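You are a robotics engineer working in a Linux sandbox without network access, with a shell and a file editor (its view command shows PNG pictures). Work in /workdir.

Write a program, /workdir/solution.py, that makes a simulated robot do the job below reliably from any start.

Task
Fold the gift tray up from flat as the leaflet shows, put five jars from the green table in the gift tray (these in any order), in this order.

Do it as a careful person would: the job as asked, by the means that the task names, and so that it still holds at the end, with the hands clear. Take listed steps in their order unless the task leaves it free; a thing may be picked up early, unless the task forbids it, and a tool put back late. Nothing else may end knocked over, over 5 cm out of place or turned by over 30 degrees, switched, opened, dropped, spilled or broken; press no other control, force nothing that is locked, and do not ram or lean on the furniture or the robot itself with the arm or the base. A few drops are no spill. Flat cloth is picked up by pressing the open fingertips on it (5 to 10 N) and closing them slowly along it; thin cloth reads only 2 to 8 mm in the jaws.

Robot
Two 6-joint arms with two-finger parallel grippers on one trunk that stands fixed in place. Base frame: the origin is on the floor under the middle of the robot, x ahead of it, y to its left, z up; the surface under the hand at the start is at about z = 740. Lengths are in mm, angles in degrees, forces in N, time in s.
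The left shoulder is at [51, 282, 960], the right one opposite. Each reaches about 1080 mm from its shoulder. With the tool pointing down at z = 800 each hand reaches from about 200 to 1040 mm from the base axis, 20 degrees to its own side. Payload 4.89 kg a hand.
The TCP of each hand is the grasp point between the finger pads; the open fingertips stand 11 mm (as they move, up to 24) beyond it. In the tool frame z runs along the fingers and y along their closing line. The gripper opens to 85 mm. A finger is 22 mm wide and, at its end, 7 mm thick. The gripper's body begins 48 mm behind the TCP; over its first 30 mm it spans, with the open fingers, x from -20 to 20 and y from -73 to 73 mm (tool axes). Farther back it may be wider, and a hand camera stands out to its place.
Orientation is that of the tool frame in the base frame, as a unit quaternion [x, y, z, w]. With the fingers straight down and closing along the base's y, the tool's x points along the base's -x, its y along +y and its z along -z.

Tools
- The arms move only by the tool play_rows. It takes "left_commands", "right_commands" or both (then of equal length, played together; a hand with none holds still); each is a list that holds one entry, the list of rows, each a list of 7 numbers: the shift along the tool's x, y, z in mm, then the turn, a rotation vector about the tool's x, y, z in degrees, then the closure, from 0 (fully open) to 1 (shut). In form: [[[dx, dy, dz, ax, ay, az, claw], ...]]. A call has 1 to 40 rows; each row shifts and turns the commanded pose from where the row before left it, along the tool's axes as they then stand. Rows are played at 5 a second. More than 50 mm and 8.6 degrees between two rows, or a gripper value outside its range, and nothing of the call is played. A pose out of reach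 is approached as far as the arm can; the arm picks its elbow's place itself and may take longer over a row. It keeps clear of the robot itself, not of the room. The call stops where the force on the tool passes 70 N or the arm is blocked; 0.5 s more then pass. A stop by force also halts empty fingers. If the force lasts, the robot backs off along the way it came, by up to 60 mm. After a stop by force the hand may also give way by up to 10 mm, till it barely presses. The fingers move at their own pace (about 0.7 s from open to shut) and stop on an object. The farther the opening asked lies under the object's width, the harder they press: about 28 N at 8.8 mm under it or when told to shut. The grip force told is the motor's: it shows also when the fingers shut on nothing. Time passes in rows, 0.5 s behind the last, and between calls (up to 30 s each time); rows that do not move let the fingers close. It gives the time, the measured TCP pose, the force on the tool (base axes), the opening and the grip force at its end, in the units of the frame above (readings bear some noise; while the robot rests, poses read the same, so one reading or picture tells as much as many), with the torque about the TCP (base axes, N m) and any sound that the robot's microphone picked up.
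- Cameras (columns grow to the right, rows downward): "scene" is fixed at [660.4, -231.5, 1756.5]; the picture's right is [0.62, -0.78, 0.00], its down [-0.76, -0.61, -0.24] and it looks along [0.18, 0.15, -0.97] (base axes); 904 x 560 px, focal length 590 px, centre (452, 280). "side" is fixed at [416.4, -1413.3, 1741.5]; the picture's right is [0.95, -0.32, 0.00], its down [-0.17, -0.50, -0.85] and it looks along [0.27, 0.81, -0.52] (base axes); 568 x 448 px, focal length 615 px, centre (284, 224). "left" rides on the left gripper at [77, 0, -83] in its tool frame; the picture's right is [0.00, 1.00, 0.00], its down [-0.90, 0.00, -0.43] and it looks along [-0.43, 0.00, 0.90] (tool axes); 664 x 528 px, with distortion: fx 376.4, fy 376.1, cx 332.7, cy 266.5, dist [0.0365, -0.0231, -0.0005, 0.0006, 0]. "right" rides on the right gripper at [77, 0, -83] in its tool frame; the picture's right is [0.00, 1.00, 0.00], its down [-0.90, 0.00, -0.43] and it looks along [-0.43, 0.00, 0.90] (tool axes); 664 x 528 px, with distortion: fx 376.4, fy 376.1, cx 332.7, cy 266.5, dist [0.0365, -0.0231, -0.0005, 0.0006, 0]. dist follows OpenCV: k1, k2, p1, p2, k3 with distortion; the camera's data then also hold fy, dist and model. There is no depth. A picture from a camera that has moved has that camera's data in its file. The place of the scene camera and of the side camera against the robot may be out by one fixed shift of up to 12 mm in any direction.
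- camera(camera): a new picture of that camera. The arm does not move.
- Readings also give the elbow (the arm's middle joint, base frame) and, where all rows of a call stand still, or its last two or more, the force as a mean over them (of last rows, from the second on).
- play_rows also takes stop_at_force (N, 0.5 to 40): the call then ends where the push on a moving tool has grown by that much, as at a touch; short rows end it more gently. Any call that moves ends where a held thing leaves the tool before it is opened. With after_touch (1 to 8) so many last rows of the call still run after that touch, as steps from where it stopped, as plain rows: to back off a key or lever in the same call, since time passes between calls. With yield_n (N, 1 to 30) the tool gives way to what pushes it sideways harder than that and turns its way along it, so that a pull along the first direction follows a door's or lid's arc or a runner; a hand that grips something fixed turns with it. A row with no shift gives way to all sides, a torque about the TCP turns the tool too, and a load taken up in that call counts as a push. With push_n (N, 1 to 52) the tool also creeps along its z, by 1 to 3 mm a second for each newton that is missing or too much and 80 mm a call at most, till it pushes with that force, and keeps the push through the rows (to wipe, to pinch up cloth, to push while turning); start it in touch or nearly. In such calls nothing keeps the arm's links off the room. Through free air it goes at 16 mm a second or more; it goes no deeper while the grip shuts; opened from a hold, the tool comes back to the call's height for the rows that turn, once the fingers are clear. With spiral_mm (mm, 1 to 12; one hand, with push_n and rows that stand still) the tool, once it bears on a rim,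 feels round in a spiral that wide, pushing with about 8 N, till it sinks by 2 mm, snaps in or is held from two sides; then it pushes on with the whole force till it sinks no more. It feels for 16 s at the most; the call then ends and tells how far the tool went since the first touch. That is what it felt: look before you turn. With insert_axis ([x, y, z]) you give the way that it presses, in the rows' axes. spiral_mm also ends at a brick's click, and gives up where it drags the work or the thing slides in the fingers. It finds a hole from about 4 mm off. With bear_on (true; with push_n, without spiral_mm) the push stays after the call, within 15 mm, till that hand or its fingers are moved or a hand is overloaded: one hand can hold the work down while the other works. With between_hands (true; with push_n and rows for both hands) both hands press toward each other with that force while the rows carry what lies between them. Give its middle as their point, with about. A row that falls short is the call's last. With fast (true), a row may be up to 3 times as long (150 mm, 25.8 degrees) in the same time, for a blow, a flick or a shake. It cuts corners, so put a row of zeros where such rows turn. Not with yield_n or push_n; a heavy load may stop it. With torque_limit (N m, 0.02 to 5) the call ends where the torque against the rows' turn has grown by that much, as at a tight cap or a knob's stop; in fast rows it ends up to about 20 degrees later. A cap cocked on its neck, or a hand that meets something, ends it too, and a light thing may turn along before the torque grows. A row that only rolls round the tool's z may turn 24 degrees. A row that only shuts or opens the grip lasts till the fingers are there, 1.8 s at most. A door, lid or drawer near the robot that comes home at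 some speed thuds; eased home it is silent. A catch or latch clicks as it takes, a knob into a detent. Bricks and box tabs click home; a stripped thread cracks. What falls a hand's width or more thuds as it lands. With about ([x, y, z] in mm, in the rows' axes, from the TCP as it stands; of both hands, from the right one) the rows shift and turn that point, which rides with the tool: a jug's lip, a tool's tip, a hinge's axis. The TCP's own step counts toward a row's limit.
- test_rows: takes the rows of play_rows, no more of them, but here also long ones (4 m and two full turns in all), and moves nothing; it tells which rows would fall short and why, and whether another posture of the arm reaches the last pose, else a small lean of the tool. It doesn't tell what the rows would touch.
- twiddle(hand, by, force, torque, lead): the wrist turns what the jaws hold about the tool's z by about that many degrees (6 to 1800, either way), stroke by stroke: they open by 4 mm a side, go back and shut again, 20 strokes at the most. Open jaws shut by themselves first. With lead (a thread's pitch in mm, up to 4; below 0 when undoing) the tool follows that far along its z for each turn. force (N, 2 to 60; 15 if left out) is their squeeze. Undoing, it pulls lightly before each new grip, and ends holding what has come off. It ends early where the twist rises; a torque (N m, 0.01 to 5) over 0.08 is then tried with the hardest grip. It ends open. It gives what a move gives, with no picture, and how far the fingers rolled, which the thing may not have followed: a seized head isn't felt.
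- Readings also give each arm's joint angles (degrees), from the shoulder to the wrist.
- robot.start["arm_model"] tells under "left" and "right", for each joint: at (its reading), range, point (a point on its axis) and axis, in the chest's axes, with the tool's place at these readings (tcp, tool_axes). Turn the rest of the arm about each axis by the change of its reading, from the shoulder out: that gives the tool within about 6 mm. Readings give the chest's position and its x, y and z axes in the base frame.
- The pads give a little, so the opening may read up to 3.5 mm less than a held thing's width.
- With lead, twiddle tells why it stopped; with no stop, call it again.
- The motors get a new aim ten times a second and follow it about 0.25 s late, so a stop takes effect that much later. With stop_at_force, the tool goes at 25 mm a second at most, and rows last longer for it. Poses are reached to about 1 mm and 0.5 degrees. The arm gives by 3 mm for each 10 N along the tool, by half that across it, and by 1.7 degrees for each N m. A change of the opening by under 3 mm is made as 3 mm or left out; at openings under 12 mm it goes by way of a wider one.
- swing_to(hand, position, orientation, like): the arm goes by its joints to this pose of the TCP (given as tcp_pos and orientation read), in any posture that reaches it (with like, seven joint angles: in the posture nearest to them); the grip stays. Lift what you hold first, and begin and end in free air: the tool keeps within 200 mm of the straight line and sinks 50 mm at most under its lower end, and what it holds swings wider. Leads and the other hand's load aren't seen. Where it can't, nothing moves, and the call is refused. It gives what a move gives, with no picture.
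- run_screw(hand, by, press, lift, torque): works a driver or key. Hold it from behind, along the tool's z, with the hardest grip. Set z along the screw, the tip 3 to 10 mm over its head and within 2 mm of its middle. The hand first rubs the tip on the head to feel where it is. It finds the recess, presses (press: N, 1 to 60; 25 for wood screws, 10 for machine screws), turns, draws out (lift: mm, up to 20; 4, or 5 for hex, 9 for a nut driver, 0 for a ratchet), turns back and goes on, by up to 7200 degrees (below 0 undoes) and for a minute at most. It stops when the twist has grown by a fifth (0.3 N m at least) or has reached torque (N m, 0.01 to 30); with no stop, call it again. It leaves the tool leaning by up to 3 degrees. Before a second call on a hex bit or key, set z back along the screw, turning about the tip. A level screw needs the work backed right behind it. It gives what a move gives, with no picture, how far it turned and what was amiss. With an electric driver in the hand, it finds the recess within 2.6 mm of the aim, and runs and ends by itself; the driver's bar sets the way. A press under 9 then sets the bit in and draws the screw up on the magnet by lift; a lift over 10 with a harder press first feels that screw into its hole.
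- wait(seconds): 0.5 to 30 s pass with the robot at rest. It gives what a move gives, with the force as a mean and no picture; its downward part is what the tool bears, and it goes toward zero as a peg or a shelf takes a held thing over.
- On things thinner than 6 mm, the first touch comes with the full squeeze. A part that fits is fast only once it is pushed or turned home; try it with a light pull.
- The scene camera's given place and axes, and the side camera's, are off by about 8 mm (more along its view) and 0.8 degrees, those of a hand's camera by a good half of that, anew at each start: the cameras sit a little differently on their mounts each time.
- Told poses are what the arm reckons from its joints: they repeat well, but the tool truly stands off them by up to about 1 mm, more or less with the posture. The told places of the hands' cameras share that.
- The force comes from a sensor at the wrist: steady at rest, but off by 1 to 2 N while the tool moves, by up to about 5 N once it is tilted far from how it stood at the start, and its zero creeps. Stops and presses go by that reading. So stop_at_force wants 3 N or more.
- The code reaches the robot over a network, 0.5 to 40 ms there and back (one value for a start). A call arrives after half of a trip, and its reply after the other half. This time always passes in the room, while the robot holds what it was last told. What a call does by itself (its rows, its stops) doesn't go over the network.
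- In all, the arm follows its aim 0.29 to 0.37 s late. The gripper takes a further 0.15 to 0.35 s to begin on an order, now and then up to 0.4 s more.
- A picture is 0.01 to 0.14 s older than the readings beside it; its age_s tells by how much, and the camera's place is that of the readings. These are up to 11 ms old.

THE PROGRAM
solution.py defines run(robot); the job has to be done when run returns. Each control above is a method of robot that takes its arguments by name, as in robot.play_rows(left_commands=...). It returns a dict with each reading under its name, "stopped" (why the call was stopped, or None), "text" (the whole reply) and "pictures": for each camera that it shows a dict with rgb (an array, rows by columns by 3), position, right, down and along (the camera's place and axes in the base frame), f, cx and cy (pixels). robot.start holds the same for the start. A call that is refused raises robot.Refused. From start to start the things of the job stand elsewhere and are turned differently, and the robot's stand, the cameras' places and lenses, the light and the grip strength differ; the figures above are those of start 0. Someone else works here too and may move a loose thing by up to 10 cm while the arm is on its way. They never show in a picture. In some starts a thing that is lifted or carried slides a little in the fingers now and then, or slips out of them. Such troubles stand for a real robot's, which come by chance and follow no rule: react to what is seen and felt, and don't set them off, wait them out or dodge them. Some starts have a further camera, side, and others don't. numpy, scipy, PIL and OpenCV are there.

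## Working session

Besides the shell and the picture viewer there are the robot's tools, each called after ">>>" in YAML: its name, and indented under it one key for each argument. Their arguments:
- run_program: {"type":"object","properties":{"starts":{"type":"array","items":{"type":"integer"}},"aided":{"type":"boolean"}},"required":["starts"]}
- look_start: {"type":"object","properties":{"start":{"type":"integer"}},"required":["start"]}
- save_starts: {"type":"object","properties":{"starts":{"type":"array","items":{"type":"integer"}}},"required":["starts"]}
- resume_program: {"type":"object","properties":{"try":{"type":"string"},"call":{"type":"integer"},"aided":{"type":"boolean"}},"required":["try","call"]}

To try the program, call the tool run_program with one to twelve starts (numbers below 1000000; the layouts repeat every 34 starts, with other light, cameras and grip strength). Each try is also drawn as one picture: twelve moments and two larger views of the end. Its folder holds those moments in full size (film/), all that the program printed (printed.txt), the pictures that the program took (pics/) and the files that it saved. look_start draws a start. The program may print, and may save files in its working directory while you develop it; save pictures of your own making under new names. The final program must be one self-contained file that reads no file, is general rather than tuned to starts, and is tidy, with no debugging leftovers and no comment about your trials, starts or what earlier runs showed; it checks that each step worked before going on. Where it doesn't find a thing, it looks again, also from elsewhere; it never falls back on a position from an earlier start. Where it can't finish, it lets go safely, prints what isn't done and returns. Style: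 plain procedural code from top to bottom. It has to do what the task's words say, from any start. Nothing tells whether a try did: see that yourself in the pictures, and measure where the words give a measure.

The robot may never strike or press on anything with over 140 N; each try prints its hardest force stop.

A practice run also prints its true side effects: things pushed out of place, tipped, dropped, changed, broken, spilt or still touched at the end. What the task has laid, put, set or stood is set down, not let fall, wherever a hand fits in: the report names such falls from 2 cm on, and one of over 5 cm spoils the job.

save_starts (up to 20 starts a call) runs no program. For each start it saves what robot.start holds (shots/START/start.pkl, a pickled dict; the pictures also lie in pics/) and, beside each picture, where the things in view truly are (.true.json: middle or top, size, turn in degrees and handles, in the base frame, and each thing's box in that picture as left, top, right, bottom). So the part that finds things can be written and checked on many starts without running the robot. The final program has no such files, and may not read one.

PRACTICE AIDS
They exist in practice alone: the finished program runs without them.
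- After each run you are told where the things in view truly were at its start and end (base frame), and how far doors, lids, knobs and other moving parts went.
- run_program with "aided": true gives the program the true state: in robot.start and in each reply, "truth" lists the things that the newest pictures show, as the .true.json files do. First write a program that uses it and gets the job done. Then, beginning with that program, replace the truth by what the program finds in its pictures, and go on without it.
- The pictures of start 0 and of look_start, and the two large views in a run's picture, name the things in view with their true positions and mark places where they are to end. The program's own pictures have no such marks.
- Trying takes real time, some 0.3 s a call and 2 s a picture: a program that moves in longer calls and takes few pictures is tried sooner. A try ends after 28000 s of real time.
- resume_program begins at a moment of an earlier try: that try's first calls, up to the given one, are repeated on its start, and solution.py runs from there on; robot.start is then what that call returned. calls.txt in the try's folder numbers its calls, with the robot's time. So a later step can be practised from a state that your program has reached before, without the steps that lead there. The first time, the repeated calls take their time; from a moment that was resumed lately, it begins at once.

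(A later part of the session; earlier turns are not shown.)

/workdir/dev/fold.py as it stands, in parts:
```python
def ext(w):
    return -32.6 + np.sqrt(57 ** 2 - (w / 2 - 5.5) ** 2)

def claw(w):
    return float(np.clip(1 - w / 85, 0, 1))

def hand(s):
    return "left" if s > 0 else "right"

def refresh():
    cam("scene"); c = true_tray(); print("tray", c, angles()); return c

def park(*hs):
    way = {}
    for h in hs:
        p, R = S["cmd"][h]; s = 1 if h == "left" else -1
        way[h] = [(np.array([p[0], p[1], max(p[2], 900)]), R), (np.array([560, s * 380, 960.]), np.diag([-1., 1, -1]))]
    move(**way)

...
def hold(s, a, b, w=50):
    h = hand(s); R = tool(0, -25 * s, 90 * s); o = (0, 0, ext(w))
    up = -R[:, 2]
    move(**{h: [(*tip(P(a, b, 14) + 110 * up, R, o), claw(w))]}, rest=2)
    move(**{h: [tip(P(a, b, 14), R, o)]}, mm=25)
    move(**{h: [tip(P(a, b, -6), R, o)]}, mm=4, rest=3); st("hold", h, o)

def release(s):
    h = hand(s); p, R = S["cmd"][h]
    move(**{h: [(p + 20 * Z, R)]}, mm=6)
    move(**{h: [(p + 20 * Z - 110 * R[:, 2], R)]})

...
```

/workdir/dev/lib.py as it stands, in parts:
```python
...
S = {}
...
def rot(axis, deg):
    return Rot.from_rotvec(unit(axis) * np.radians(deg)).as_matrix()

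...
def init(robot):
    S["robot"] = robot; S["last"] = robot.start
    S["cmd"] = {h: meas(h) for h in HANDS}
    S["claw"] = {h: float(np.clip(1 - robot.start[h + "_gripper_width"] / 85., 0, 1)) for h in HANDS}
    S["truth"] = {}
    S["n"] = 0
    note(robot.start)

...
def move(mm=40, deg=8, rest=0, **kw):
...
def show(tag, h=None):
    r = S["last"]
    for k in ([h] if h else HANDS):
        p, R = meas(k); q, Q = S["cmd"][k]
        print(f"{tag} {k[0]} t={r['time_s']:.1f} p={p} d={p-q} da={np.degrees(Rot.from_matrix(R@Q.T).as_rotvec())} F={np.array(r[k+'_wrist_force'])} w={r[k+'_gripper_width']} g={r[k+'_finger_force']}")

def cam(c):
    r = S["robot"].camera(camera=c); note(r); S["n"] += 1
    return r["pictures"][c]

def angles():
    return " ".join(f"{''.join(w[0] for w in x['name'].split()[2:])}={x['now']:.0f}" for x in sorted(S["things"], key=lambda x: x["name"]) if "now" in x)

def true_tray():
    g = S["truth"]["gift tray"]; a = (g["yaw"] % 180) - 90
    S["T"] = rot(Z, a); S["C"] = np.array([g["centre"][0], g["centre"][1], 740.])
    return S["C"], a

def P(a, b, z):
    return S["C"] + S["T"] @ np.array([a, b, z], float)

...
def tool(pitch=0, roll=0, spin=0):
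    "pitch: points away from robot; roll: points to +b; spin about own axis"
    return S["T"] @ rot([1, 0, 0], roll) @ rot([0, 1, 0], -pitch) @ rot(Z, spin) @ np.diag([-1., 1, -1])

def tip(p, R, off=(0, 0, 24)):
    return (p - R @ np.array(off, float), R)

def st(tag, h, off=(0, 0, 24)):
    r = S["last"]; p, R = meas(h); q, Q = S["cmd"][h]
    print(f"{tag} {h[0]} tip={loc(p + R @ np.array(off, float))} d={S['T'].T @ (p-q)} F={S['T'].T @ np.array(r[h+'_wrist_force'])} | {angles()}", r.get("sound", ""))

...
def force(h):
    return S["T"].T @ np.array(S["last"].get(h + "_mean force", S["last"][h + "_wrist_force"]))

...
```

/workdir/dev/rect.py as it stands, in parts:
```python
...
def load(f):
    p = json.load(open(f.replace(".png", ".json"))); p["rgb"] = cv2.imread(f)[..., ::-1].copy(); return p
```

```bash
cd /workdir; echo ------; cat dev/lib.py; echo ------; cat dev/fold.py; echo ------; cat dev/e4.py; echo -----; cat dev/rect.py; cat dev/mont.py; ls runs
```

```text
------
import numpy as np
from scipy.spatial.transform import Rotation as Rot
np.set_printoptions(precision=1, suppress=True, linewidth=200)
S = {}
HANDS = ("left", "right")
Z = np.array([0., 0., 1.])

def unit(v):
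    v = np.asarray(v, float); return v / np.linalg.norm(v)

def rot(axis, deg):
    return Rot.from_rotvec(unit(axis) * np.radians(deg)).as_matrix()

def frame(z, x):
    z = unit(z); x = np.asarray(x, float); x = unit(x - z * (x @ z))
    return np.column_stack([x, np.cross(z, x), z])

def meas(h, r=None):
    r = r or S["last"]
    return np.array(r[h + "_tcp_pos"], float), Rot.from_quat(r[h + "_orientation"]).as_matrix()

def init(robot):
    S["robot"] = robot; S["last"] = robot.start
    S["cmd"] = {h: meas(h) for h in HANDS}
    S["claw"] = {h: float(np.clip(1 - robot.start[h + "_gripper_width"] / 85., 0, 1)) for h in HANDS}
    S["truth"] = {}
    S["n"] = 0
    note(robot.start)

def note(r):
    if "left_tcp_pos" in r: S["last"] = r
    t = r.get("truth")
    if t:
        if isinstance(t, dict): t = t.get("things", t)
        S["things"] = t
        for x in t:
            S["truth"][x["name"]] = x

def rows_for(h, poses):
    p, R = S["cmd"][h]; out = []
    for q, Q, c in poses:
        out.append([*(R.T @ (q - p)), *np.degrees(Rot.from_matrix(R.T @ Q).as_rotvec()), c]); p, R = q, Q
    return [[float(v) for v in r] for r in out]

def dense(h, way, mm, deg, n_min=1):
    p, R = S["cmd"][h]; c = S["claw"][h]; out = []
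    for w in way:
        q = p if w[0] is None else np.asarray(w[0], float); Q = R if w[1] is None else w[1]
        c = w[2] if len(w) > 2 else c
        a = Rot.from_matrix(R.T @ Q).as_rotvec()
        n = max(n_min, int(np.ceil(max(np.linalg.norm(q - p) / mm, np.degrees(np.linalg.norm(a)) / deg))))
        for k in range(1, n + 1):
            out.append((p + (q - p) * k / n, R @ Rot.from_rotvec(a * k / n).as_matrix(), c))
        p, R = q, Q
    return out

def move(mm=40, deg=8, rest=0, **kw):
    ways = {h: dense(h, kw.pop(h), mm, deg) for h in HANDS if h in kw}
    n = max(len(w) for w in ways.values()) + rest
    for w in ways.values():
        w += [w[-1]] * (n - len(w))
    for i in range(0, n, 40):
        a = {h + "_commands": [rows_for(h, w[i:i + 40])] for h, w in ways.items()}
        r = S["robot"].play_rows(**a, **kw); note(r); S["n"] += 1
        for h, w in ways.items():
            e = w[i:i + 40][-1]
            S["claw"][h] = e[2]
            S["cmd"][h] = meas(h) if (r["stopped"] or S.get("resync")) else e[:2]
        if r["stopped"]:
            print("  STOP:", r["stopped"][:70]); break
    return r

def show(tag, h=None):
    r = S["last"]
    for k in ([h] if h else HANDS):
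        p, R = meas(k); q, Q = S["cmd"][k]
        print(f"{tag} {k[0]} t={r['time_s']:.1f} p={p} d={p-q} da={np.degrees(Rot.from_matrix(R@Q.T).as_rotvec())} F={np.array(r[k+'_wrist_force'])} w={r[k+'_gripper_width']} g={r[k+'_finger_force']}")

def cam(c):
    r = S["robot"].camera(camera=c); note(r); S["n"] += 1
    return r["pictures"][c]

def angles():
    return " ".join(f"{''.join(w[0] for w in x['name'].split()[2:])}={x['now']:.0f}" for x in sorted(S["things"], key=lambda x: x["name"]) if "now" in x)

def true_tray():
    g = S["truth"]["gift tray"]; a = (g["yaw"] % 180) - 90
    S["T"] = rot(Z, a); S["C"] = np.array([g["centre"][0], g["centre"][1], 740.])
    return S["C"], a

def P(a, b, z):
    return S["C"] + S["T"] @ np.array([a, b, z], float)

def loc(p):
    return S["T"].T @ (p - S["C"])

def tool(pitch=0, roll=0, spin=0):
    "pitch: points away from robot; roll: points to +b; spin about own axis"
    return S["T"] @ rot([1, 0, 0], roll) @ rot([0, 1, 0], -pitch) @ rot(Z, spin) @ np.diag([-1., 1, -1])

def tip(p, R, off=(0, 0, 24)):
    return (p - R @ np.array(off, float), R)

def st(tag, h, off=(0, 0, 24)):
    r = S["last"]; p, R = meas(h); q, Q = S["cmd"][h]
    print(f"{tag} {h[0]} tip={loc(p + R @ np.array(off, float))} d={S['T'].T @ (p-q)} F={S['T'].T @ np.array(r[h+'_wrist_force'])} | {angles()}", r.get("sound", ""))

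def sync(h):
    move(**{h: [(None, None)]}, rest=2); S["cmd"][h] = meas(h)

def force(h):
    return S["T"].T @ np.array(S["last"].get(h + "_mean force", S["last"][h + "_wrist_force"]))

def ang(n):
    return S["truth"]["gift tray " + n]["now"]
------

def ext(w):
    return -32.6 + np.sqrt(57 ** 2 - (w / 2 - 5.5) ** 2)

def claw(w):
    return float(np.clip(1 - w / 85, 0, 1))

def hand(s):
    return "left" if s > 0 else "right"

def refresh():
    cam("scene"); c = true_tray(); print("tray", c, angles()); return c

def park(*hs):
    way = {}
    for h in hs:
        p, R = S["cmd"][h]; s = 1 if h == "left" else -1
        way[h] = [(np.array([p[0], p[1], max(p[2], 900)]), R), (np.array([560, s * 380, 960.]), np.diag([-1., 1, -1]))]
    move(**way)

def drag(C1, yaw1):
    C0, yaw0 = true_tray()
    L = frame(rot([1, 0, 0], -5) @ rot([0, 1, 0], -15) @ -Z, [-1, 0, 0]); R = frame(rot([1, 0, 0], 5) @ rot([0, 1, 0], -15) @ -Z, [-1, 0, 0])
    def at(C, yaw, z):
        T = rot(Z, yaw)
        return tip(C + T @ [0, 145, z], L), tip(C + T @ [0, -145, z], R)
    l, r = at(C0, yaw0, 100); move(left=[(*l, 1)], right=[(*r, 1)], rest=2)
    l, r = at(C0, yaw0, 14); move(left=[l], right=[r])
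    l, r = at(C0, yaw0, 2); move(left=[l], right=[r], rest=3, mm=3); print(force("left"), force("right"))
    w = [at(C0 + (C1 - C0) * k / 20, yaw0 + (yaw1 - yaw0) * k / 20, 2) for k in range(1, 21)]
    move(left=[x[0] for x in w], right=[x[1] for x in w], rest=3); print(force("left"), force("right"))
    l, r = at(C1, yaw1, 14); move(left=[l], right=[r], mm=3)
    l, r = at(C1, yaw1, 100); move(left=[l], right=[r])

def hold(s, a, b, w=50):
    h = hand(s); R = tool(0, -25 * s, 90 * s); o = (0, 0, ext(w))
    up = -R[:, 2]
    move(**{h: [(*tip(P(a, b, 14) + 110 * up, R, o), claw(w))]}, rest=2)
    move(**{h: [tip(P(a, b, 14), R, o)]}, mm=25)
    move(**{h: [tip(P(a, b, -6), R, o)]}, mm=4, rest=3); st("hold", h, o)

def release(s):
    h = hand(s); p, R = S["cmd"][h]
    move(**{h: [(p + 20 * Z, R)]}, mm=6)
    move(**{h: [(p + 20 * Z - 110 * R[:, 2], R)]})

def touching(point, n, R, w=0):
    "pose at which the foremost corner of the fingertips along n lies at point"
    m = R.T @ n
    off = np.array([11 * np.clip(4 * m[0], -1, 1), (w / 2 + 7) * np.clip(4 * m[1], -1, 1), ext(w)])
    return tip(point, R, off)

def wall():
    R = tool(40, 0, 0); b = -10
    move(right=[(*tip(P(-190, b, 90), R), 1)])
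    hold(1, 25, 45)
    move(right=[tip(P(-170, b, -22), R), tip(P(-132, b, -24), R)], mm=20)
    def at(th):
        t = np.radians(th); r = 44 - 8 * np.clip((th - 110) / 40, 0, 1)
        n = np.array([np.sin(t), 0, np.cos(t)])
        q = P(-76.5, b, 1.5) + S["T"] @ (r * np.array([-np.cos(t), 0, np.sin(t)]) - 1.5 * n)
        return touching(q, S["T"] @ (n if th > 50 else np.array([1., 0, 0])), R)
    F0 = force("right")
    move(right=[at(th) for th in range(-15, 141, 5)], rest=3, mm=8)
    for th in (150, 160, 170):
        move(right=[at(th)], rest=3, mm=3); print(th, force("right") - F0, angles())
        if np.linalg.norm(force("right") - F0) > 20: break
    move(right=[at(t) for t in range(th, 55, -10)] + [tip(P(-150, b, 50), R), tip(P(-170, b, 110), R)], mm=15)
    release(1); park("left", "right"); refresh()

def turn(C1):
    R = tool(0, 0, -90); z = 22
    move(right=[(*tip(P(-78, 0, 110), R), claw(45))], rest=2)
    move(right=[tip(P(-78, 0, z), R)], mm=15)
    move(right=[(None, None, 1)], rest=5); show("pinch", "right")
    p, R = S["cmd"]["right"]; C = S["C"]; yaw = true_tray()[1]
    way = []
    for k in range(1, 41):
        T = rot(Z, (180 - yaw) * k / 40)
        way.append((C + (C1 - C) * k / 40 + T @ (p - C), T @ R))
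    for i in range(0, 40, 10):
        move(right=way[i:i + 10], deg=3); print(force("right"), S["last"]["right_wrist_torque"], S["truth"]["gift tray"]["centre"], S["truth"]["gift tray"]["yaw"])
    move(right=[(None, None, claw(45))], rest=4)
    park("right"); refresh()

def ear(s, side):
    h = hand(s); R = tool(0, -15 * s, -90 * s)
    H = P(side * 78, s * 114.8, 25)
    def at(ph, r=42):
        t = np.radians(ph)
        e = np.array([-side * np.sin(t), s * np.cos(t), 0]); n = np.array([-side * np.cos(t), -s * np.sin(t), 0])
        return touching(H + S["T"] @ (r * e - 1.5 * n), S["T"] @ n, R)
    p, _ = at(-50)
    move(**{h: [(p + 90 * Z, R, 1), (p, R)]}, mm=30)
    F0 = force(h)
    move(**{h: [at(t) for t in range(-40, 141, 10)]}, rest=2, mm=10)
    for ph in (150, 160):
        move(**{h: [at(ph)]}, rest=3, mm=4); print(ph, force(h) - F0, angles())
    move(**{h: [at(t) for t in range(ph, 65, -10)]}, mm=12)
    p, _ = S["cmd"][h]; move(**{h: [(p + 90 * Z, R)]}); print("ear", angles())

def ears(s):
    hold(-s, 0, -s * 55)
    for side in (-1, 1):
        ear(s, side)
    cam("side"); release(-s); park("left", "right"); refresh()
------

def run(robot):
    init(robot); print(true_tray())
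    edge = 597
    C1 = np.array([edge + 85, 0, 740.])
    drag(C1, 0); refresh()
    wall(); print("N", S["n"])
    turn(C1); print("N", S["n"])
    wall(); print("N", S["n"])
    ears(-1); ears(1); print("N", S["n"])
-----
import numpy as np, cv2, pickle, json
def project(pic, Pw):
    d = np.asarray(Pw, float) - np.array(pic["position"])
    z = d @ np.array(pic["along"]); z = np.where(z > 1, z, np.nan)
    x = d @ np.array(pic["right"]) / z; y = d @ np.array(pic["down"]) / z
    if "dist" in pic:
        k1, k2, p1, p2, k3 = pic["dist"]; r2 = x * x + y * y
        g = np.where(r2 < 2, 1 + k1 * r2 + k2 * r2 * r2 + k3 * r2 ** 3, np.nan)
        x, y = x * g + 2 * p1 * x * y + p2 * (r2 + 2 * x * x), y * g + p1 * (r2 + 2 * y * y) + 2 * p2 * x * y
    return np.stack([pic["cx"] + pic["f"] * x, pic["cy"] + pic.get("fy", pic["f"]) * y], -1)
def top(pic, x0, x1, y0, y1, z, s):
    X, Y = np.meshgrid(np.arange(x1, x0, -s), np.arange(y1, y0, -s), indexing="ij")
    uv = np.nan_to_num(project(pic, np.stack([X, Y, np.full_like(X, z)], -1)), nan=-10).astype(np.float32)
    return cv2.remap(pic["rgb"], uv[..., 0], uv[..., 1], cv2.INTER_LINEAR)
def load(f):
    p = json.load(open(f.replace(".png", ".json"))); p["rgb"] = cv2.imread(f)[..., ::-1].copy(); return p
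import sys
from PIL import Image, ImageDraw
# mont.py out cols width files...  (file may end in :l,t,r,b)
out, cols, w = sys.argv[1], int(sys.argv[2]), int(sys.argv[3])
ims = []
for f in sys.argv[4:]:
    crop = None
    if ':' in f: f, c = f.split(':'); crop = tuple(map(int, c.split(',')))
    im = Image.open(f).convert('RGB')
    if crop: im = im.crop(crop)
    im = im.resize((w, round(im.height * w / im.width)), Image.LANCZOS)
    ImageDraw.Draw(im).text((3, 3), f.split('/')[-1], fill=(255, 255, 0)); ims.append(im)
h = max(i.height for i in ims); rows = (len(ims) + cols - 1) // cols
W = Image.new('RGB', (cols * w, rows * h))
for i, im in enumerate(ims): W.paste(im, (i % cols * w, i // cols * h))
W.save(out)
003_start14
004_start14
005_start14
006_start14
007_start14
008_start14
009_start14
010_start14
011_start14
012_start14
013_start14
014_start14
015_start14
```

View /workdir/start0/pics/000_scene.png

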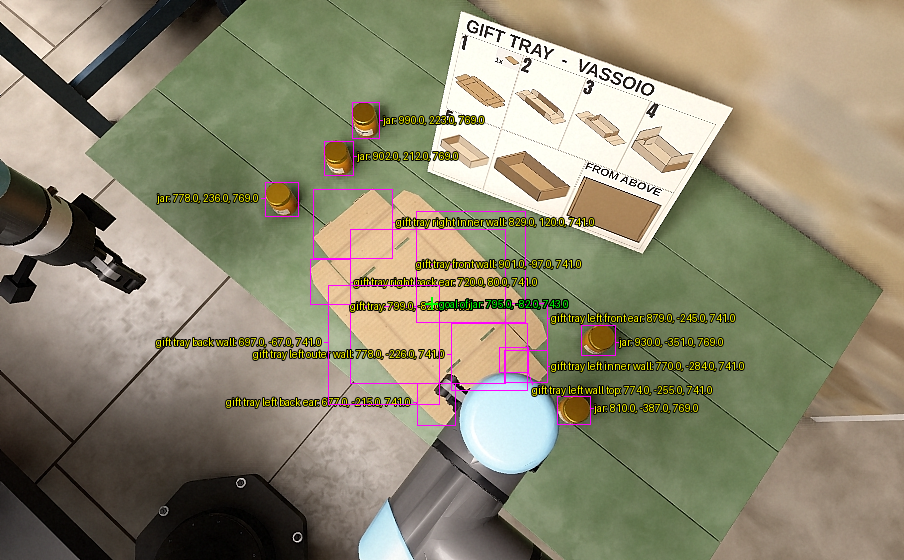

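```bash
cd /workdir; tail -12 runs/015_start14/calls.txt | cut -c1-200; ls runs/015_start14 runs/015_start14/pics runs/015_start14/film; cat shots/14/pics/000_scene.true.json | python3 -c "
import json,sys
d=json.load(sys.stdin)
for t in (d if isinstance(d,list) else d.get('things',d)): print(t)
"
```

```text
74 195.3 s play_rows
75 197.8 s play_rows
76 203.1 s play_rows
77 204.8 s play_rows
78 206.4 s play_rows
79 209.1 s play_rows
80 210.3 s play_rows
81 210.4 s camera
82 211.7 s play_rows
83 213.0 s play_rows
84 216.2 s play_rows
85 216.3 s camera
runs/015_start14:
calls.txt
film
film.png
pics
printed.txt
solution.py

runs/015_start14/film:
00_0s.png
01_16s.png
02_36s.png
03_53s.png
04_75s.png
05_92s.png
06_106s.png
07_122s.png
08_150s.png
09_169s.png
10_203s.png
11_216s.png

runs/015_start14/pics:
000_left.json
000_left.png
000_right.json
000_right.png
000_scene.json
000_scene.png
000_side.json
000_side.png
009_scene.json
009_scene.png
028_scene.json
028_scene.png
042_scene.json
042_scene.png
061_scene.json
061_scene.png
081_side.json
081_side.png
086_scene.json
086_scene.png
105_side.json
105_side.png
110_scene.json
110_scene.png
{'name': 'gift tray', 'centre': [810.0, -1.0, 741.0], 'size': [236.0, 153.0, 3.0], 'yaw': 97.0, 'tilt': 0, 'foot_top_z': [740.0, 743.0], 'box': [357, 242, 513, 346]}
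{'name': 'jar', 'centre': [890.0, 307.0, 769.0], 'size': [44.0, 44.0, 58.0], 'yaw': -118.0, 'tilt': 0, 'foot_top_z': [740.0, 798.0], 'box': [221, 205, 259, 241]}
{'name': 'gift tray inside', 'top': [806.0, -1.0, 743.0], 'size': [192.0, 126.0], 'yaw': 97.0}
{'name': 'jar', 'centre': [948.0, -398.0, 769.0], 'size': [44.0, 44.0, 58.0], 'yaw': -76.0, 'tilt': 0, 'foot_top_z': [740.0, 798.0], 'box': [679, 205, 718, 241]}
{'name': 'jar', 'centre': [816.0, -327.0, 769.0], 'size': [44.0, 44.0, 58.0], 'yaw': -86.0, 'tilt': 0, 'foot_top_z': [740.0, 798.0], 'box': [631, 287, 668, 321]}
{'name': 'jar', 'centre': [1055.0, 264.0, 769.0], 'size': [44.0, 44.0, 58.0], 'yaw': -55.0, 'tilt': 0, 'foot_top_z': [740.0, 798.0], 'box': [264, 106, 299, 145]}
{'name': 'jar', 'centre': [797.0, 270.0, 769.0], 'size': [44.0, 44.0, 58.0], 'yaw': -99.0, 'tilt': 0, 'foot_top_z': [740.0, 798.0], 'box': [237, 267, 274, 301]}
{'name': 'gift tray right back ear', 'centre': [691.0, 136.0, 741.0], 'handles': [[692.0, 166.0, 741.0]], 'moves': 'turns', 'axis': [0.99, 0.12, 0.0], 'pivot': [694.0, 101.0, 741.0], 'now': 0.0, 'shut_open': [90.0, 0.0], 'box': [313, 347, 361, 379]}
{'name': 'gift tray right inner wall', 'centre': [786.0, 202.0, 741.0], 'handles': [[784.0, 220.0, 741.0]], 'moves': 'turns', 'axis': [0.99, 0.12, 0.0], 'pivot': [789.0, 176.0, 741.0], 'now': 0.0, 'shut_open': [90.0, 0.0], 'box': [284, 251, 319, 345]}
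{'name': 'gift tray right wall top', 'centre': [790.0, 173.0, 741.0], 'moves': 'turns', 'axis': [0.99, 0.12, 0.0], 'pivot': [790.0, 170.0, 741.0], 'now': 0.0, 'shut_open': [90.0, 0.0], 'box': [319, 251, 324, 345]}
{'name': 'gift tray right outer wall', 'centre': [793.0, 143.0, 741.0], 'moves': 'turns', 'axis': [0.99, 0.12, 0.0], 'pivot': [796.0, 117.0, 741.0], 'now': 0.0, 'shut_open': [90.0, 0.0], 'box': [323, 247, 358, 347]}
{'name': 'gift tray back wall', 'centre': [708.0, -13.0, 741.0], 'moves': 'turns', 'axis': [-0.12, 0.99, 0.0], 'pivot': [734.0, -10.0, 741.0], 'now': 0.0, 'shut_open': [90.0, 0.0], 'box': [360, 340, 513, 380]}
{'name': 'gift tray right front ear', 'centre': [894.0, 160.0, 741.0], 'handles': [[886.0, 189.0, 741.0]], 'moves': 'turns', 'axis': [0.99, 0.12, 0.0], 'pivot': [900.0, 126.0, 741.0], 'now': 0.0, 'shut_open': [90.0, 0.0], 'box': [313, 217, 360, 248]}
```

View /workdir/runs/015_start14/film.png

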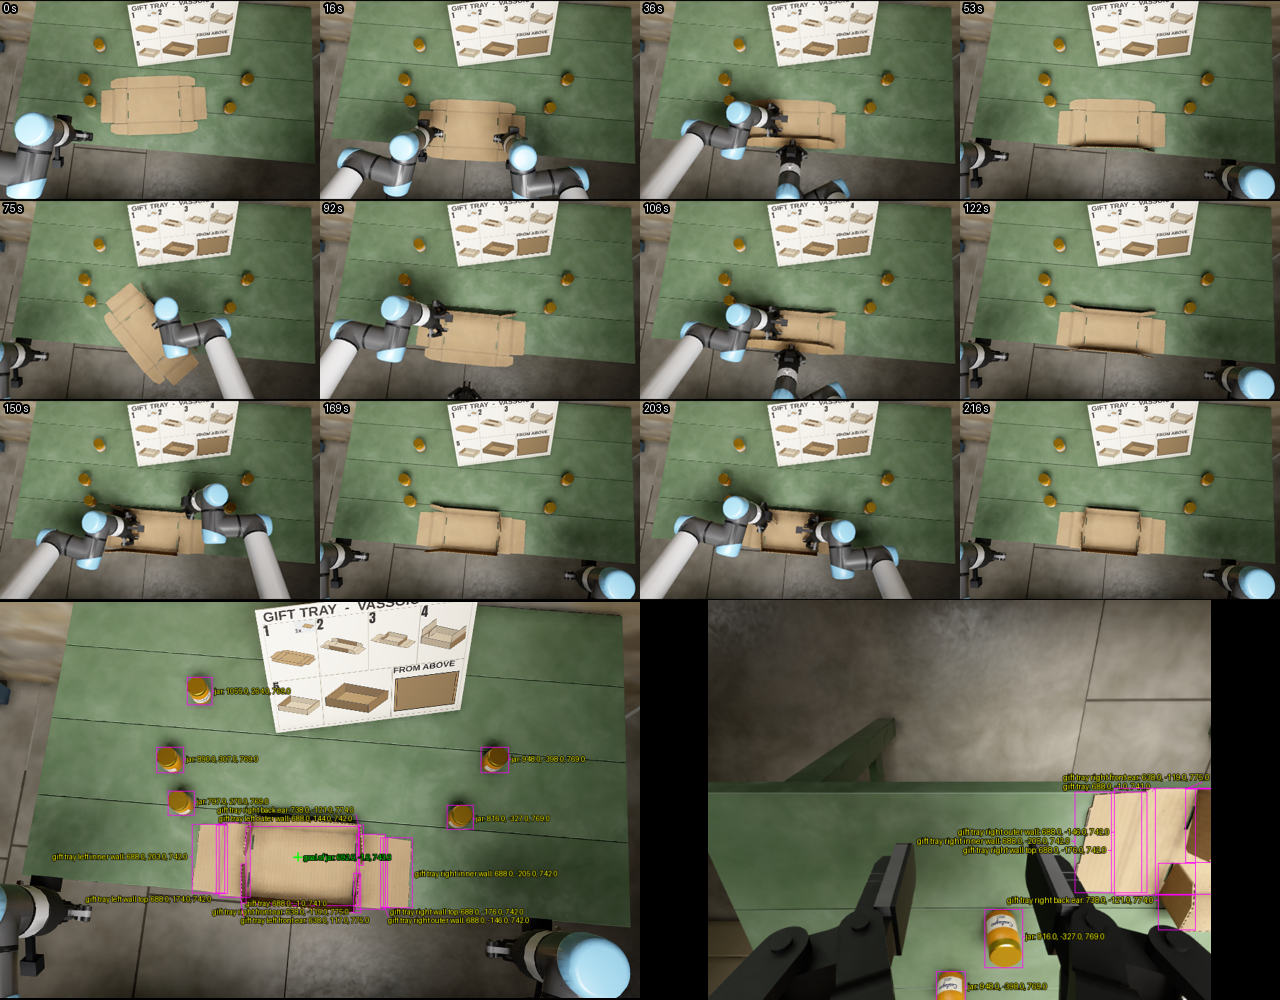

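```bash
cd /workdir
python3 - <<'E'
import re
s=open('dev/fold.py').read()
s=s.replace('''    move(**{h: [(p + 20 * Z, R)]}, mm=6)
''','''    if move(**{h: [(p + 20 * Z, R)]}, mm=6)["stopped"]: move(**{h: [(p + 20 * Z, R)]}, mm=6)
''')
s+='''
def shift(C1, yaw1=0):
    R = tool(0, 0, -90); z = 22
    move(right=[(*tip(P(-80, 0, 110), R), claw(45))], rest=2)
    move(right=[tip(P(-80, 0, z), R)], mm=15)
    move(right=[(None, None, 1)], rest=5); show("pinch", "right")
    p, R = S["cmd"]["right"]; C = S["C"]; yaw = true_tray()[1]
    T = rot(Z, yaw1 - yaw)
    move(right=[(C1 + T @ (p - C), T @ R)], mm=6, deg=3, rest=2)
    move(right=[(None, None, claw(45))], rest=4)
    park("right"); refresh()

def A(s):
    return " ".join(f"{x['now']:.0f}" for x in sorted(S["things"], key=lambda x: x["name"]) if "now" in x)

def lift(s):
    h = hand(s); R = tool(40, 0, 0); r = 85
    o = (-11, -s * 7, 10)
    def at(th, a=-71):
        t = np.radians(th); rr = r - 5 * th / 90
        return tip(P(a, s * (118.3 + rr * np.cos(t)), rr * np.sin(t)), R, o)
    p, _ = at(-6, -110)
    move(**{h: [(p + 110 * Z, R, 1)]}, rest=2)
    move(**{h: [(p, R)]}, mm=20)
    move(**{h: [at(-6)]}, mm=8, rest=2); st("under", h, o)
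    F0 = force(h)
    for a0 in (0, 30, 60, 90):
        move(**{h: [at(t) for t in range(a0, min(a0 + 30, 101), 5)]}, mm=8, rest=2); print(a0, force(h) - F0, angles())
    cam("side")
    move(**{h: [at(t) for t in range(95, 25, -10)]}, mm=12)
    p, _ = S["cmd"][h]
    move(**{h: [(p + S["T"] @ [-40, s * 20, 0], R), (p + S["T"] @ [-40, s * 20, 110], R)]}, mm=20); print("lifted", angles())

def roll(s):
    h = hand(s); R = tool(0, 0, 0)
    def at(d, z, w):
        return (*tip(P(0, s * (d + w / 2), z), R, (0, 0, ext(w))), claw(w))
    move(**{h: [at(235, 140, 48)]}, rest=2)
    move(**{h: [at(235, 55, 48)]}, mm=20, rest=2); F0 = force(h)
    for way in ([(200, 60, 48), (170, 75, 48), (140, 88, 48)], [(112, 90, 48)], [(92, 84, 48)], [(78, 70, 48)], [(73, 56, 48)], [(74, 42, 48)], [(80, 30, 42)], [(90, 22, 32)], [(100, 20, 22)], [(107, 20, 14)], [(114.5, 20, 0)]):
        r = move(**{h: [at(*w) for w in way]}, mm=5, rest=4); print(way[-1], force(h) - F0, r[h + "_gripper_width"], angles(), r.get("sound", ""))
        if way[-1][1] in (70, 42): cam("side"); cam(h)
    print(r["text"][-600:])
    move(**{h: [at(100, 20, 30)]}, rest=5)
    move(**{h: [at(100, 130, 30)]}, mm=15); print("rolled", angles())
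'''
open('dev/fold.py','w').write(s)
E
cat > dev/e5.py <<'E'

def run(robot):
    init(robot); refresh()
    shift(np.array([645, 0, 740.]))
    hold(1, 0, 55); lift(-1); print("N", S["n"]); cam("side")
    roll(-1); release(1); park("left", "right"); refresh(); cam("side")
E
cat dev/lib.py dev/fold.py dev/e5.py > solution.py
```

```text
(no output)
```

>>> resume_program:
  try: "015_start14"
  call: 84
  aided: true

```text
start 14: the program ran to its end; ended at 306 s after 46 calls; force stops 0; side effects: none; picture: runs/016_start14/film.png
truly, at the start (base frame, mm): gift tray middle [810.0, -1.0, 741.0], turned 97.0 degrees; jar middle [890.0, 307.0, 769.0], turned -118.0 degrees; gift tray inside top [806.0, -1.0, 743.0], turned 97.0 degrees; jar middle [948.0, -398.0, 769.0], turned -76.0 degrees; jar middle [816.0, -327.0, 769.0], turned -86.0 degrees; jar middle [1055.0, 264.0, 769.0], turned -55.0 degrees; jar middle [797.0, 270.0, 769.0], turned -99.0 degrees; gift tray right back ear middle [691.0, 136.0, 741.0], turned to 0.0 degrees (shut 90.0, open 0.0); gift tray right inner wall middle [786.0, 202.0, 741.0], turned to 0.0 degrees (shut 90.0, open 0.0); gift tray right wall top middle [790.0, 173.0, 741.0], turned to 0.0 degrees (shut 90.0, open 0.0); gift tray right outer wall middle [793.0, 143.0, 741.0], turned to 0.0 degrees (shut 90.0, open 0.0); gift tray back wall middle [708.0, -13.0, 741.0], turned to 0.0 degrees (shut 90.0, open 0.0); gift tray right front ear middle [894.0, 160.0, 741.0], turned to 0.0 degrees (shut 90.0, open 0.0)
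truly, at the end (base frame, mm): gift tray middle [644.0, -10.0, 741.0], turned -90.0 degrees; jar middle [890.0, 307.0, 769.0], turned -118.0 degrees; gift tray inside top [648.0, -10.0, 743.0], turned -90.0 degrees; jar middle [948.0, -398.0, 769.0], turned -76.0 degrees; jar middle [816.0, -327.0, 769.0], turned -86.0 degrees; jar middle [1055.0, 264.0, 769.0], turned -55.0 degrees; jar middle [797.0, 270.0, 769.0], turned -99.0 degrees; gift tray right wall top middle [644.0, -160.0, 787.0], turned to 56.3 degrees (shut 90.0, open 0.0); gift tray right inner wall middle [644.0, -137.0, 804.0], turned to 38.5 degrees (shut 90.0, open 0.0); gift tray left inner wall middle [644.0, 194.0, 743.0], turned to -0.0 degrees (shut 90.0, open 0.0); gift tray right front ear middle [599.0, -128.0, 770.0], turned to 85.8 degrees (shut 90.0, open 0.0); gift tray right outer wall middle [644.0, -145.0, 763.0], turned to 52.4 degrees (shut 90.0, open 0.0); gift tray left wall top middle [644.0, 164.0, 742.0], turned to 0.1 degrees (shut 90.0, open 0.0); gift tray left front ear middle [599.0, 108.0, 770.0], turned to 84.0 degrees (shut 90.0, open 0.0); gift tray right back ear middle [688.0, -129.0, 769.0], turned to 84.3 degrees (shut 90.0, open 0.0); gift tray left outer wall middle [644.0, 135.0, 742.0], turned to 0.7 degrees (shut 90.0, open 0.0)
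truly, parts that move: gift tray right back ear turns from 90 (shut) to 0 (open) degrees: 0 at the start, -33.4 to 150.5 on the way, 84.3 at the end; gift tray right inner wall turns from 90 (shut) to 0 (open) degrees: 0 at the start, 0 to 72.9 on the way, 38.5 at the end; gift tray right wall top turns from 90 (shut) to 0 (open) degrees: 0 at the start, 0 to 99 on the way, 56.3 at the end; gift tray right outer wall turns from 90 (shut) to 0 (open) degrees: 0 at the start, 0 to 94.7 on the way, 52.4 at the end; gift tray back wall turns from 90 (shut) to 0 (open) degrees: 0 at the start, 0 to 148.5 on the way, 85.6 at the end; gift tray right front ear turns from 90 (shut) to 0 (open) degrees: 0 at the start, -29.7 to 155.1 on the way, 85.8 at the end; gift tray left outer wall turns from 90 (shut) to 0 (open) degrees: 0 at the start, 0 to 0.7 on the way, 0.7 at the end; gift tray left wall top turns from 90 (shut) to 0 (open) degrees: 0 at the start, 0 to 0.1 on the way, 0.1 at the end
1 -204.1   -8.2] d=[-0.1 -0.9  0.6] F=[1.9 0.2 0.4] | bw=76 fw=85 lbe=84 lfe=84 low=0 rfe=86 riw=-0 row=0 rwt=0 
0 [-0.8 -1.3 -2.2] bw=76 fw=85 lbe=84 lfe=84 low=0 rfe=86 riw=4 row=20 rwt=5
30 [-3.1 -2.5 -0.4] bw=76 fw=85 lbe=84 lfe=84 low=0 rfe=86 riw=3 row=52 rwt=5
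60 [-3.7 -1.7  0.6] bw=76 fw=84 lbe=84 lfe=84 low=0 rfe=89 riw=2 row=83 rwt=3
90 [ -5.3 -10.8   3.7] bw=76 fw=84 lbe=84 lfe=84 low=0 rfe=148 riw=4 row=95 rwt=12
lifted bw=76 fw=84 lbe=84 lfe=84 liw=-0 low=0 lwt=0 rfe=86 riw=1
N 21
(140, 88, 48) [ 0.1 -0.6 -0.4] 48.1 fw=83 lbe=84 lfe=84 low=0 rbe=88 rfe=88 riw=3 row=83 rwt=3 
(112, 90, 48) [-0.7 -2.5 -0.3] 48.1 fw=83 lbe=84 lfe=84 low=0 rbe=97 rfe=105 riw=9 row=92 rwt=11 
(92, 84, 48) [-0.9 -3.7  0.4] 49.2 fw=83 lbe=84 lfe=84 low=0 rbe=102 rfe=118 riw=13 row=93 rwt=22 
(78, 70, 48) [-1.2 -2.7  2.3] 49.6 fw=83 lbe=84 lfe=84 low=0 rbe=101 rfe=118 riw=13 row=93 rwt=46 
(73, 56, 48) [-0.3  0.2  4.3] 50.4 fw=83 lbe=84 lfe=84 low=0 rbe=103 rfe=104 riw=13 row=92 rwt=63 
(74, 42, 48) [-1.4  1.1  4.8] 50.4 fw=85 lbe=84 lfe=84 low=0 rbe=98 rfe=96 riw=13 row=91 rwt=87 
(80, 30, 42) [-0.9  1.1  5.9] 44.1 fw=86 lbe=84 lfe=84 low=0 rbe=91 rfe=92 riw=28 row=90 rwt=99 
  STOP: stopped in row 6 (right hand): the held thing left the tool; the comma
(90, 22, 32) [-0.2  0.7  4.8] 30.4 fw=86 lbe=84 lfe=84 low=0 rbe=90 rfe=90 riw=48 row=90 rwt=98 
  STOP: stopped in row 5 (right hand): the held thing left the tool; the comma
(100, 20, 22) [-0.   3.9  3.1] 22.4 fw=86 lbe=84 lfe=84 low=0 rbe=90 rfe=90 riw=60 row=90 rwt=98 
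(107, 20, 14) [-0.2 -0.2  3. ] 19.6 fw=86 lbe=84 lfe=84 low=0 rbe=90 rfe=90 riw=72 row=89 rwt=91 
(114.5, 20, 0) [-0.2 -1.3  3.4] 19.6 fw=86 lbe=84 lfe=84 low=0 rbe=90 rfe=90 riw=73 row=89 rwt=90 
les: [11.5, 40.7, 0.0, 100.6, 146.8, 65.5, 102.7]
left_elbow: [330.0, 357.9, 1282.2]
right_tcp_pos: [642.6, -115.6, 785.3]
right_orientation: [-0.001, 1.0, 0.008, 0.0]
right_wrist_force: [0.4, -1.5, 3.2]
right_mean force: [0.02, -1.32, 3.4]
right_wrist_torque: [0.48, 0.09, 0.0]
right_gripper_width: 19.6
right_finger_force: 30.2
right_joint angles: [15.5, 37.4, 0.0, 96.2, 133.9, 89.2, 15.4]
right_elbow: [307.0, -343.9, 1298.0]
right joints allow a turn about the tool's z of: [160.0, -190.0]
chest position: [-0.0, 0.1, 959.9]
chest axes: [[1.0, 0.0, 0.0001], [0.0, 1.0, 0.0], [-0.0001, 0.0, 1.0]]
rolled bw=86 fw=85 lbe=84 lfe=84 low=1 lwt=0 rfe=86 riw=38 rwt=56
tray (array([644., -10., 740.]), 0.0) lfe=84 liw=-0 low=1 lwt=0 rbe=84 rfe=86 riw=38 row=52 rwt=56
```

```bash
cd /workdir; ls runs/016_start14/pics; head -30 runs/016_start14/printed.txt | cut -c1-220; python3 dev/mont.py v/a.png 3 560 runs/016_start14/pics/*_right.png $(ls runs/016_start14/pics/*_side.png | sed 's/$/:170,150,400,330/')
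```

```text
112_scene.json
112_scene.png
120_scene.json
120_scene.png
132_side.json
132_side.png
136_side.json
136_side.png
144_side.json
144_side.png
145_right.json
145_right.png
148_side.json
148_side.png
149_right.json
149_right.png
162_scene.json
162_scene.png
163_side.json
163_side.png
tray (array([688.,  -1., 740.]), 0.0) lfe=84 liw=-0 low=0 lwt=0 rbe=82 rfe=86 riw=-0 row=0 rwt=0
pinch r t=224.1 p=[609.1  -1.3 785.9] d=[ 1.1 -0.3 -0.1] da=[-0.1  0.1 -0. ] F=[-0.3  0.2  1.9] w=2.9 g=30.0
tray (array([642.,  -1., 740.]), 0.0) lfe=84 liw=-0 low=0 lwt=0 rbe=82 rfe=86 riw=-0 row=0 rwt=0
hold l tip=[ 0.6 54.6  6.7] d=[ 0.7 -0.3 12.6] F=[-4.7 -2.1 26.9] | bw=76 fw=85 lbe=84 lfe=84 liw=-0 low=0 lwt=0 rbe=82 rfe=86 
under r tip=[ -71.1 -204.1   -8.2] d=[-0.1 -0.9  0.6] F=[1.9 0.2 0.4] | bw=76 fw=85 lbe=84 lfe=84 low=0 rfe=86 riw=-0 row=0 rwt=0 
0 [-0.8 -1.3 -2.2] bw=76 fw=85 lbe=84 lfe=84 low=0 rfe=86 riw=4 row=20 rwt=5
30 [-3.1 -2.5 -0.4] bw=76 fw=85 lbe=84 lfe=84 low=0 rfe=86 riw=3 row=52 rwt=5
60 [-3.7 -1.7  0.6] bw=76 fw=84 lbe=84 lfe=84 low=0 rfe=89 riw=2 row=83 rwt=3
90 [ -5.3 -10.8   3.7] bw=76 fw=84 lbe=84 lfe=84 low=0 rfe=148 riw=4 row=95 rwt=12
lifted bw=76 fw=84 lbe=84 lfe=84 liw=-0 low=0 lwt=0 rfe=86 riw=1
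N 21
(140, 88, 48) [ 0.1 -0.6 -0.4] 48.1 fw=83 lbe=84 lfe=84 low=0 rbe=88 rfe=88 riw=3 row=83 rwt=3 
(112, 90, 48) [-0.7 -2.5 -0.3] 48.1 fw=83 lbe=84 lfe=84 low=0 rbe=97 rfe=105 riw=9 row=92 rwt=11 
(92, 84, 48) [-0.9 -3.7  0.4] 49.2 fw=83 lbe=84 lfe=84 low=0 rbe=102 rfe=118 riw=13 row=93 rwt=22 
(78, 70, 48) [-1.2 -2.7  2.3] 49.6 fw=83 lbe=84 lfe=84 low=0 rbe=101 rfe=118 riw=13 row=93 rwt=46 
(73, 56, 48) [-0.3  0.2  4.3] 50.4 fw=83 lbe=84 lfe=84 low=0 rbe=103 rfe=104 riw=13 row=92 rwt=63 
(74, 42, 48) [-1.4  1.1  4.8] 50.4 fw=85 lbe=84 lfe=84 low=0 rbe=98 rfe=96 riw=13 row=91 rwt=87 
(80, 30, 42) [-0.9  1.1  5.9] 44.1 fw=86 lbe=84 lfe=84 low=0 rbe=91 rfe=92 riw=28 row=90 rwt=99 
  STOP: stopped in row 6 (right hand): the held thing left the tool; the comma
(90, 22, 32) [-0.2  0.7  4.8] 30.4 fw=86 lbe=84 lfe=84 low=0 rbe=90 rfe=90 riw=48 row=90 rwt=98 
  STOP: stopped in row 5 (right hand): the held thing left the tool; the comma
(100, 20, 22) [-0.   3.9  3.1] 22.4 fw=86 lbe=84 lfe=84 low=0 rbe=90 rfe=90 riw=60 row=90 rwt=98 
(107, 20, 14) [-0.2 -0.2  3. ] 19.6 fw=86 lbe=84 lfe=84 low=0 rbe=90 rfe=90 riw=72 row=89 rwt=91 
(114.5, 20, 0) [-0.2 -1.3  3.4] 19.6 fw=86 lbe=84 lfe=84 low=0 rbe=90 rfe=90 riw=73 row=89 rwt=90 
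les: [11.5, 40.7, 0.0, 100.6, 146.8, 65.5, 102.7]
left_elbow: [330.0, 357.9, 1282.2]
right_tcp_pos: [642.6, -115.6, 785.3]
right_orientation: [-0.001, 1.0, 0.008, 0.0]
right_wrist_force: [0.4, -1.5, 3.2]
right_mean force: [0.02, -1.32, 3.4]
```

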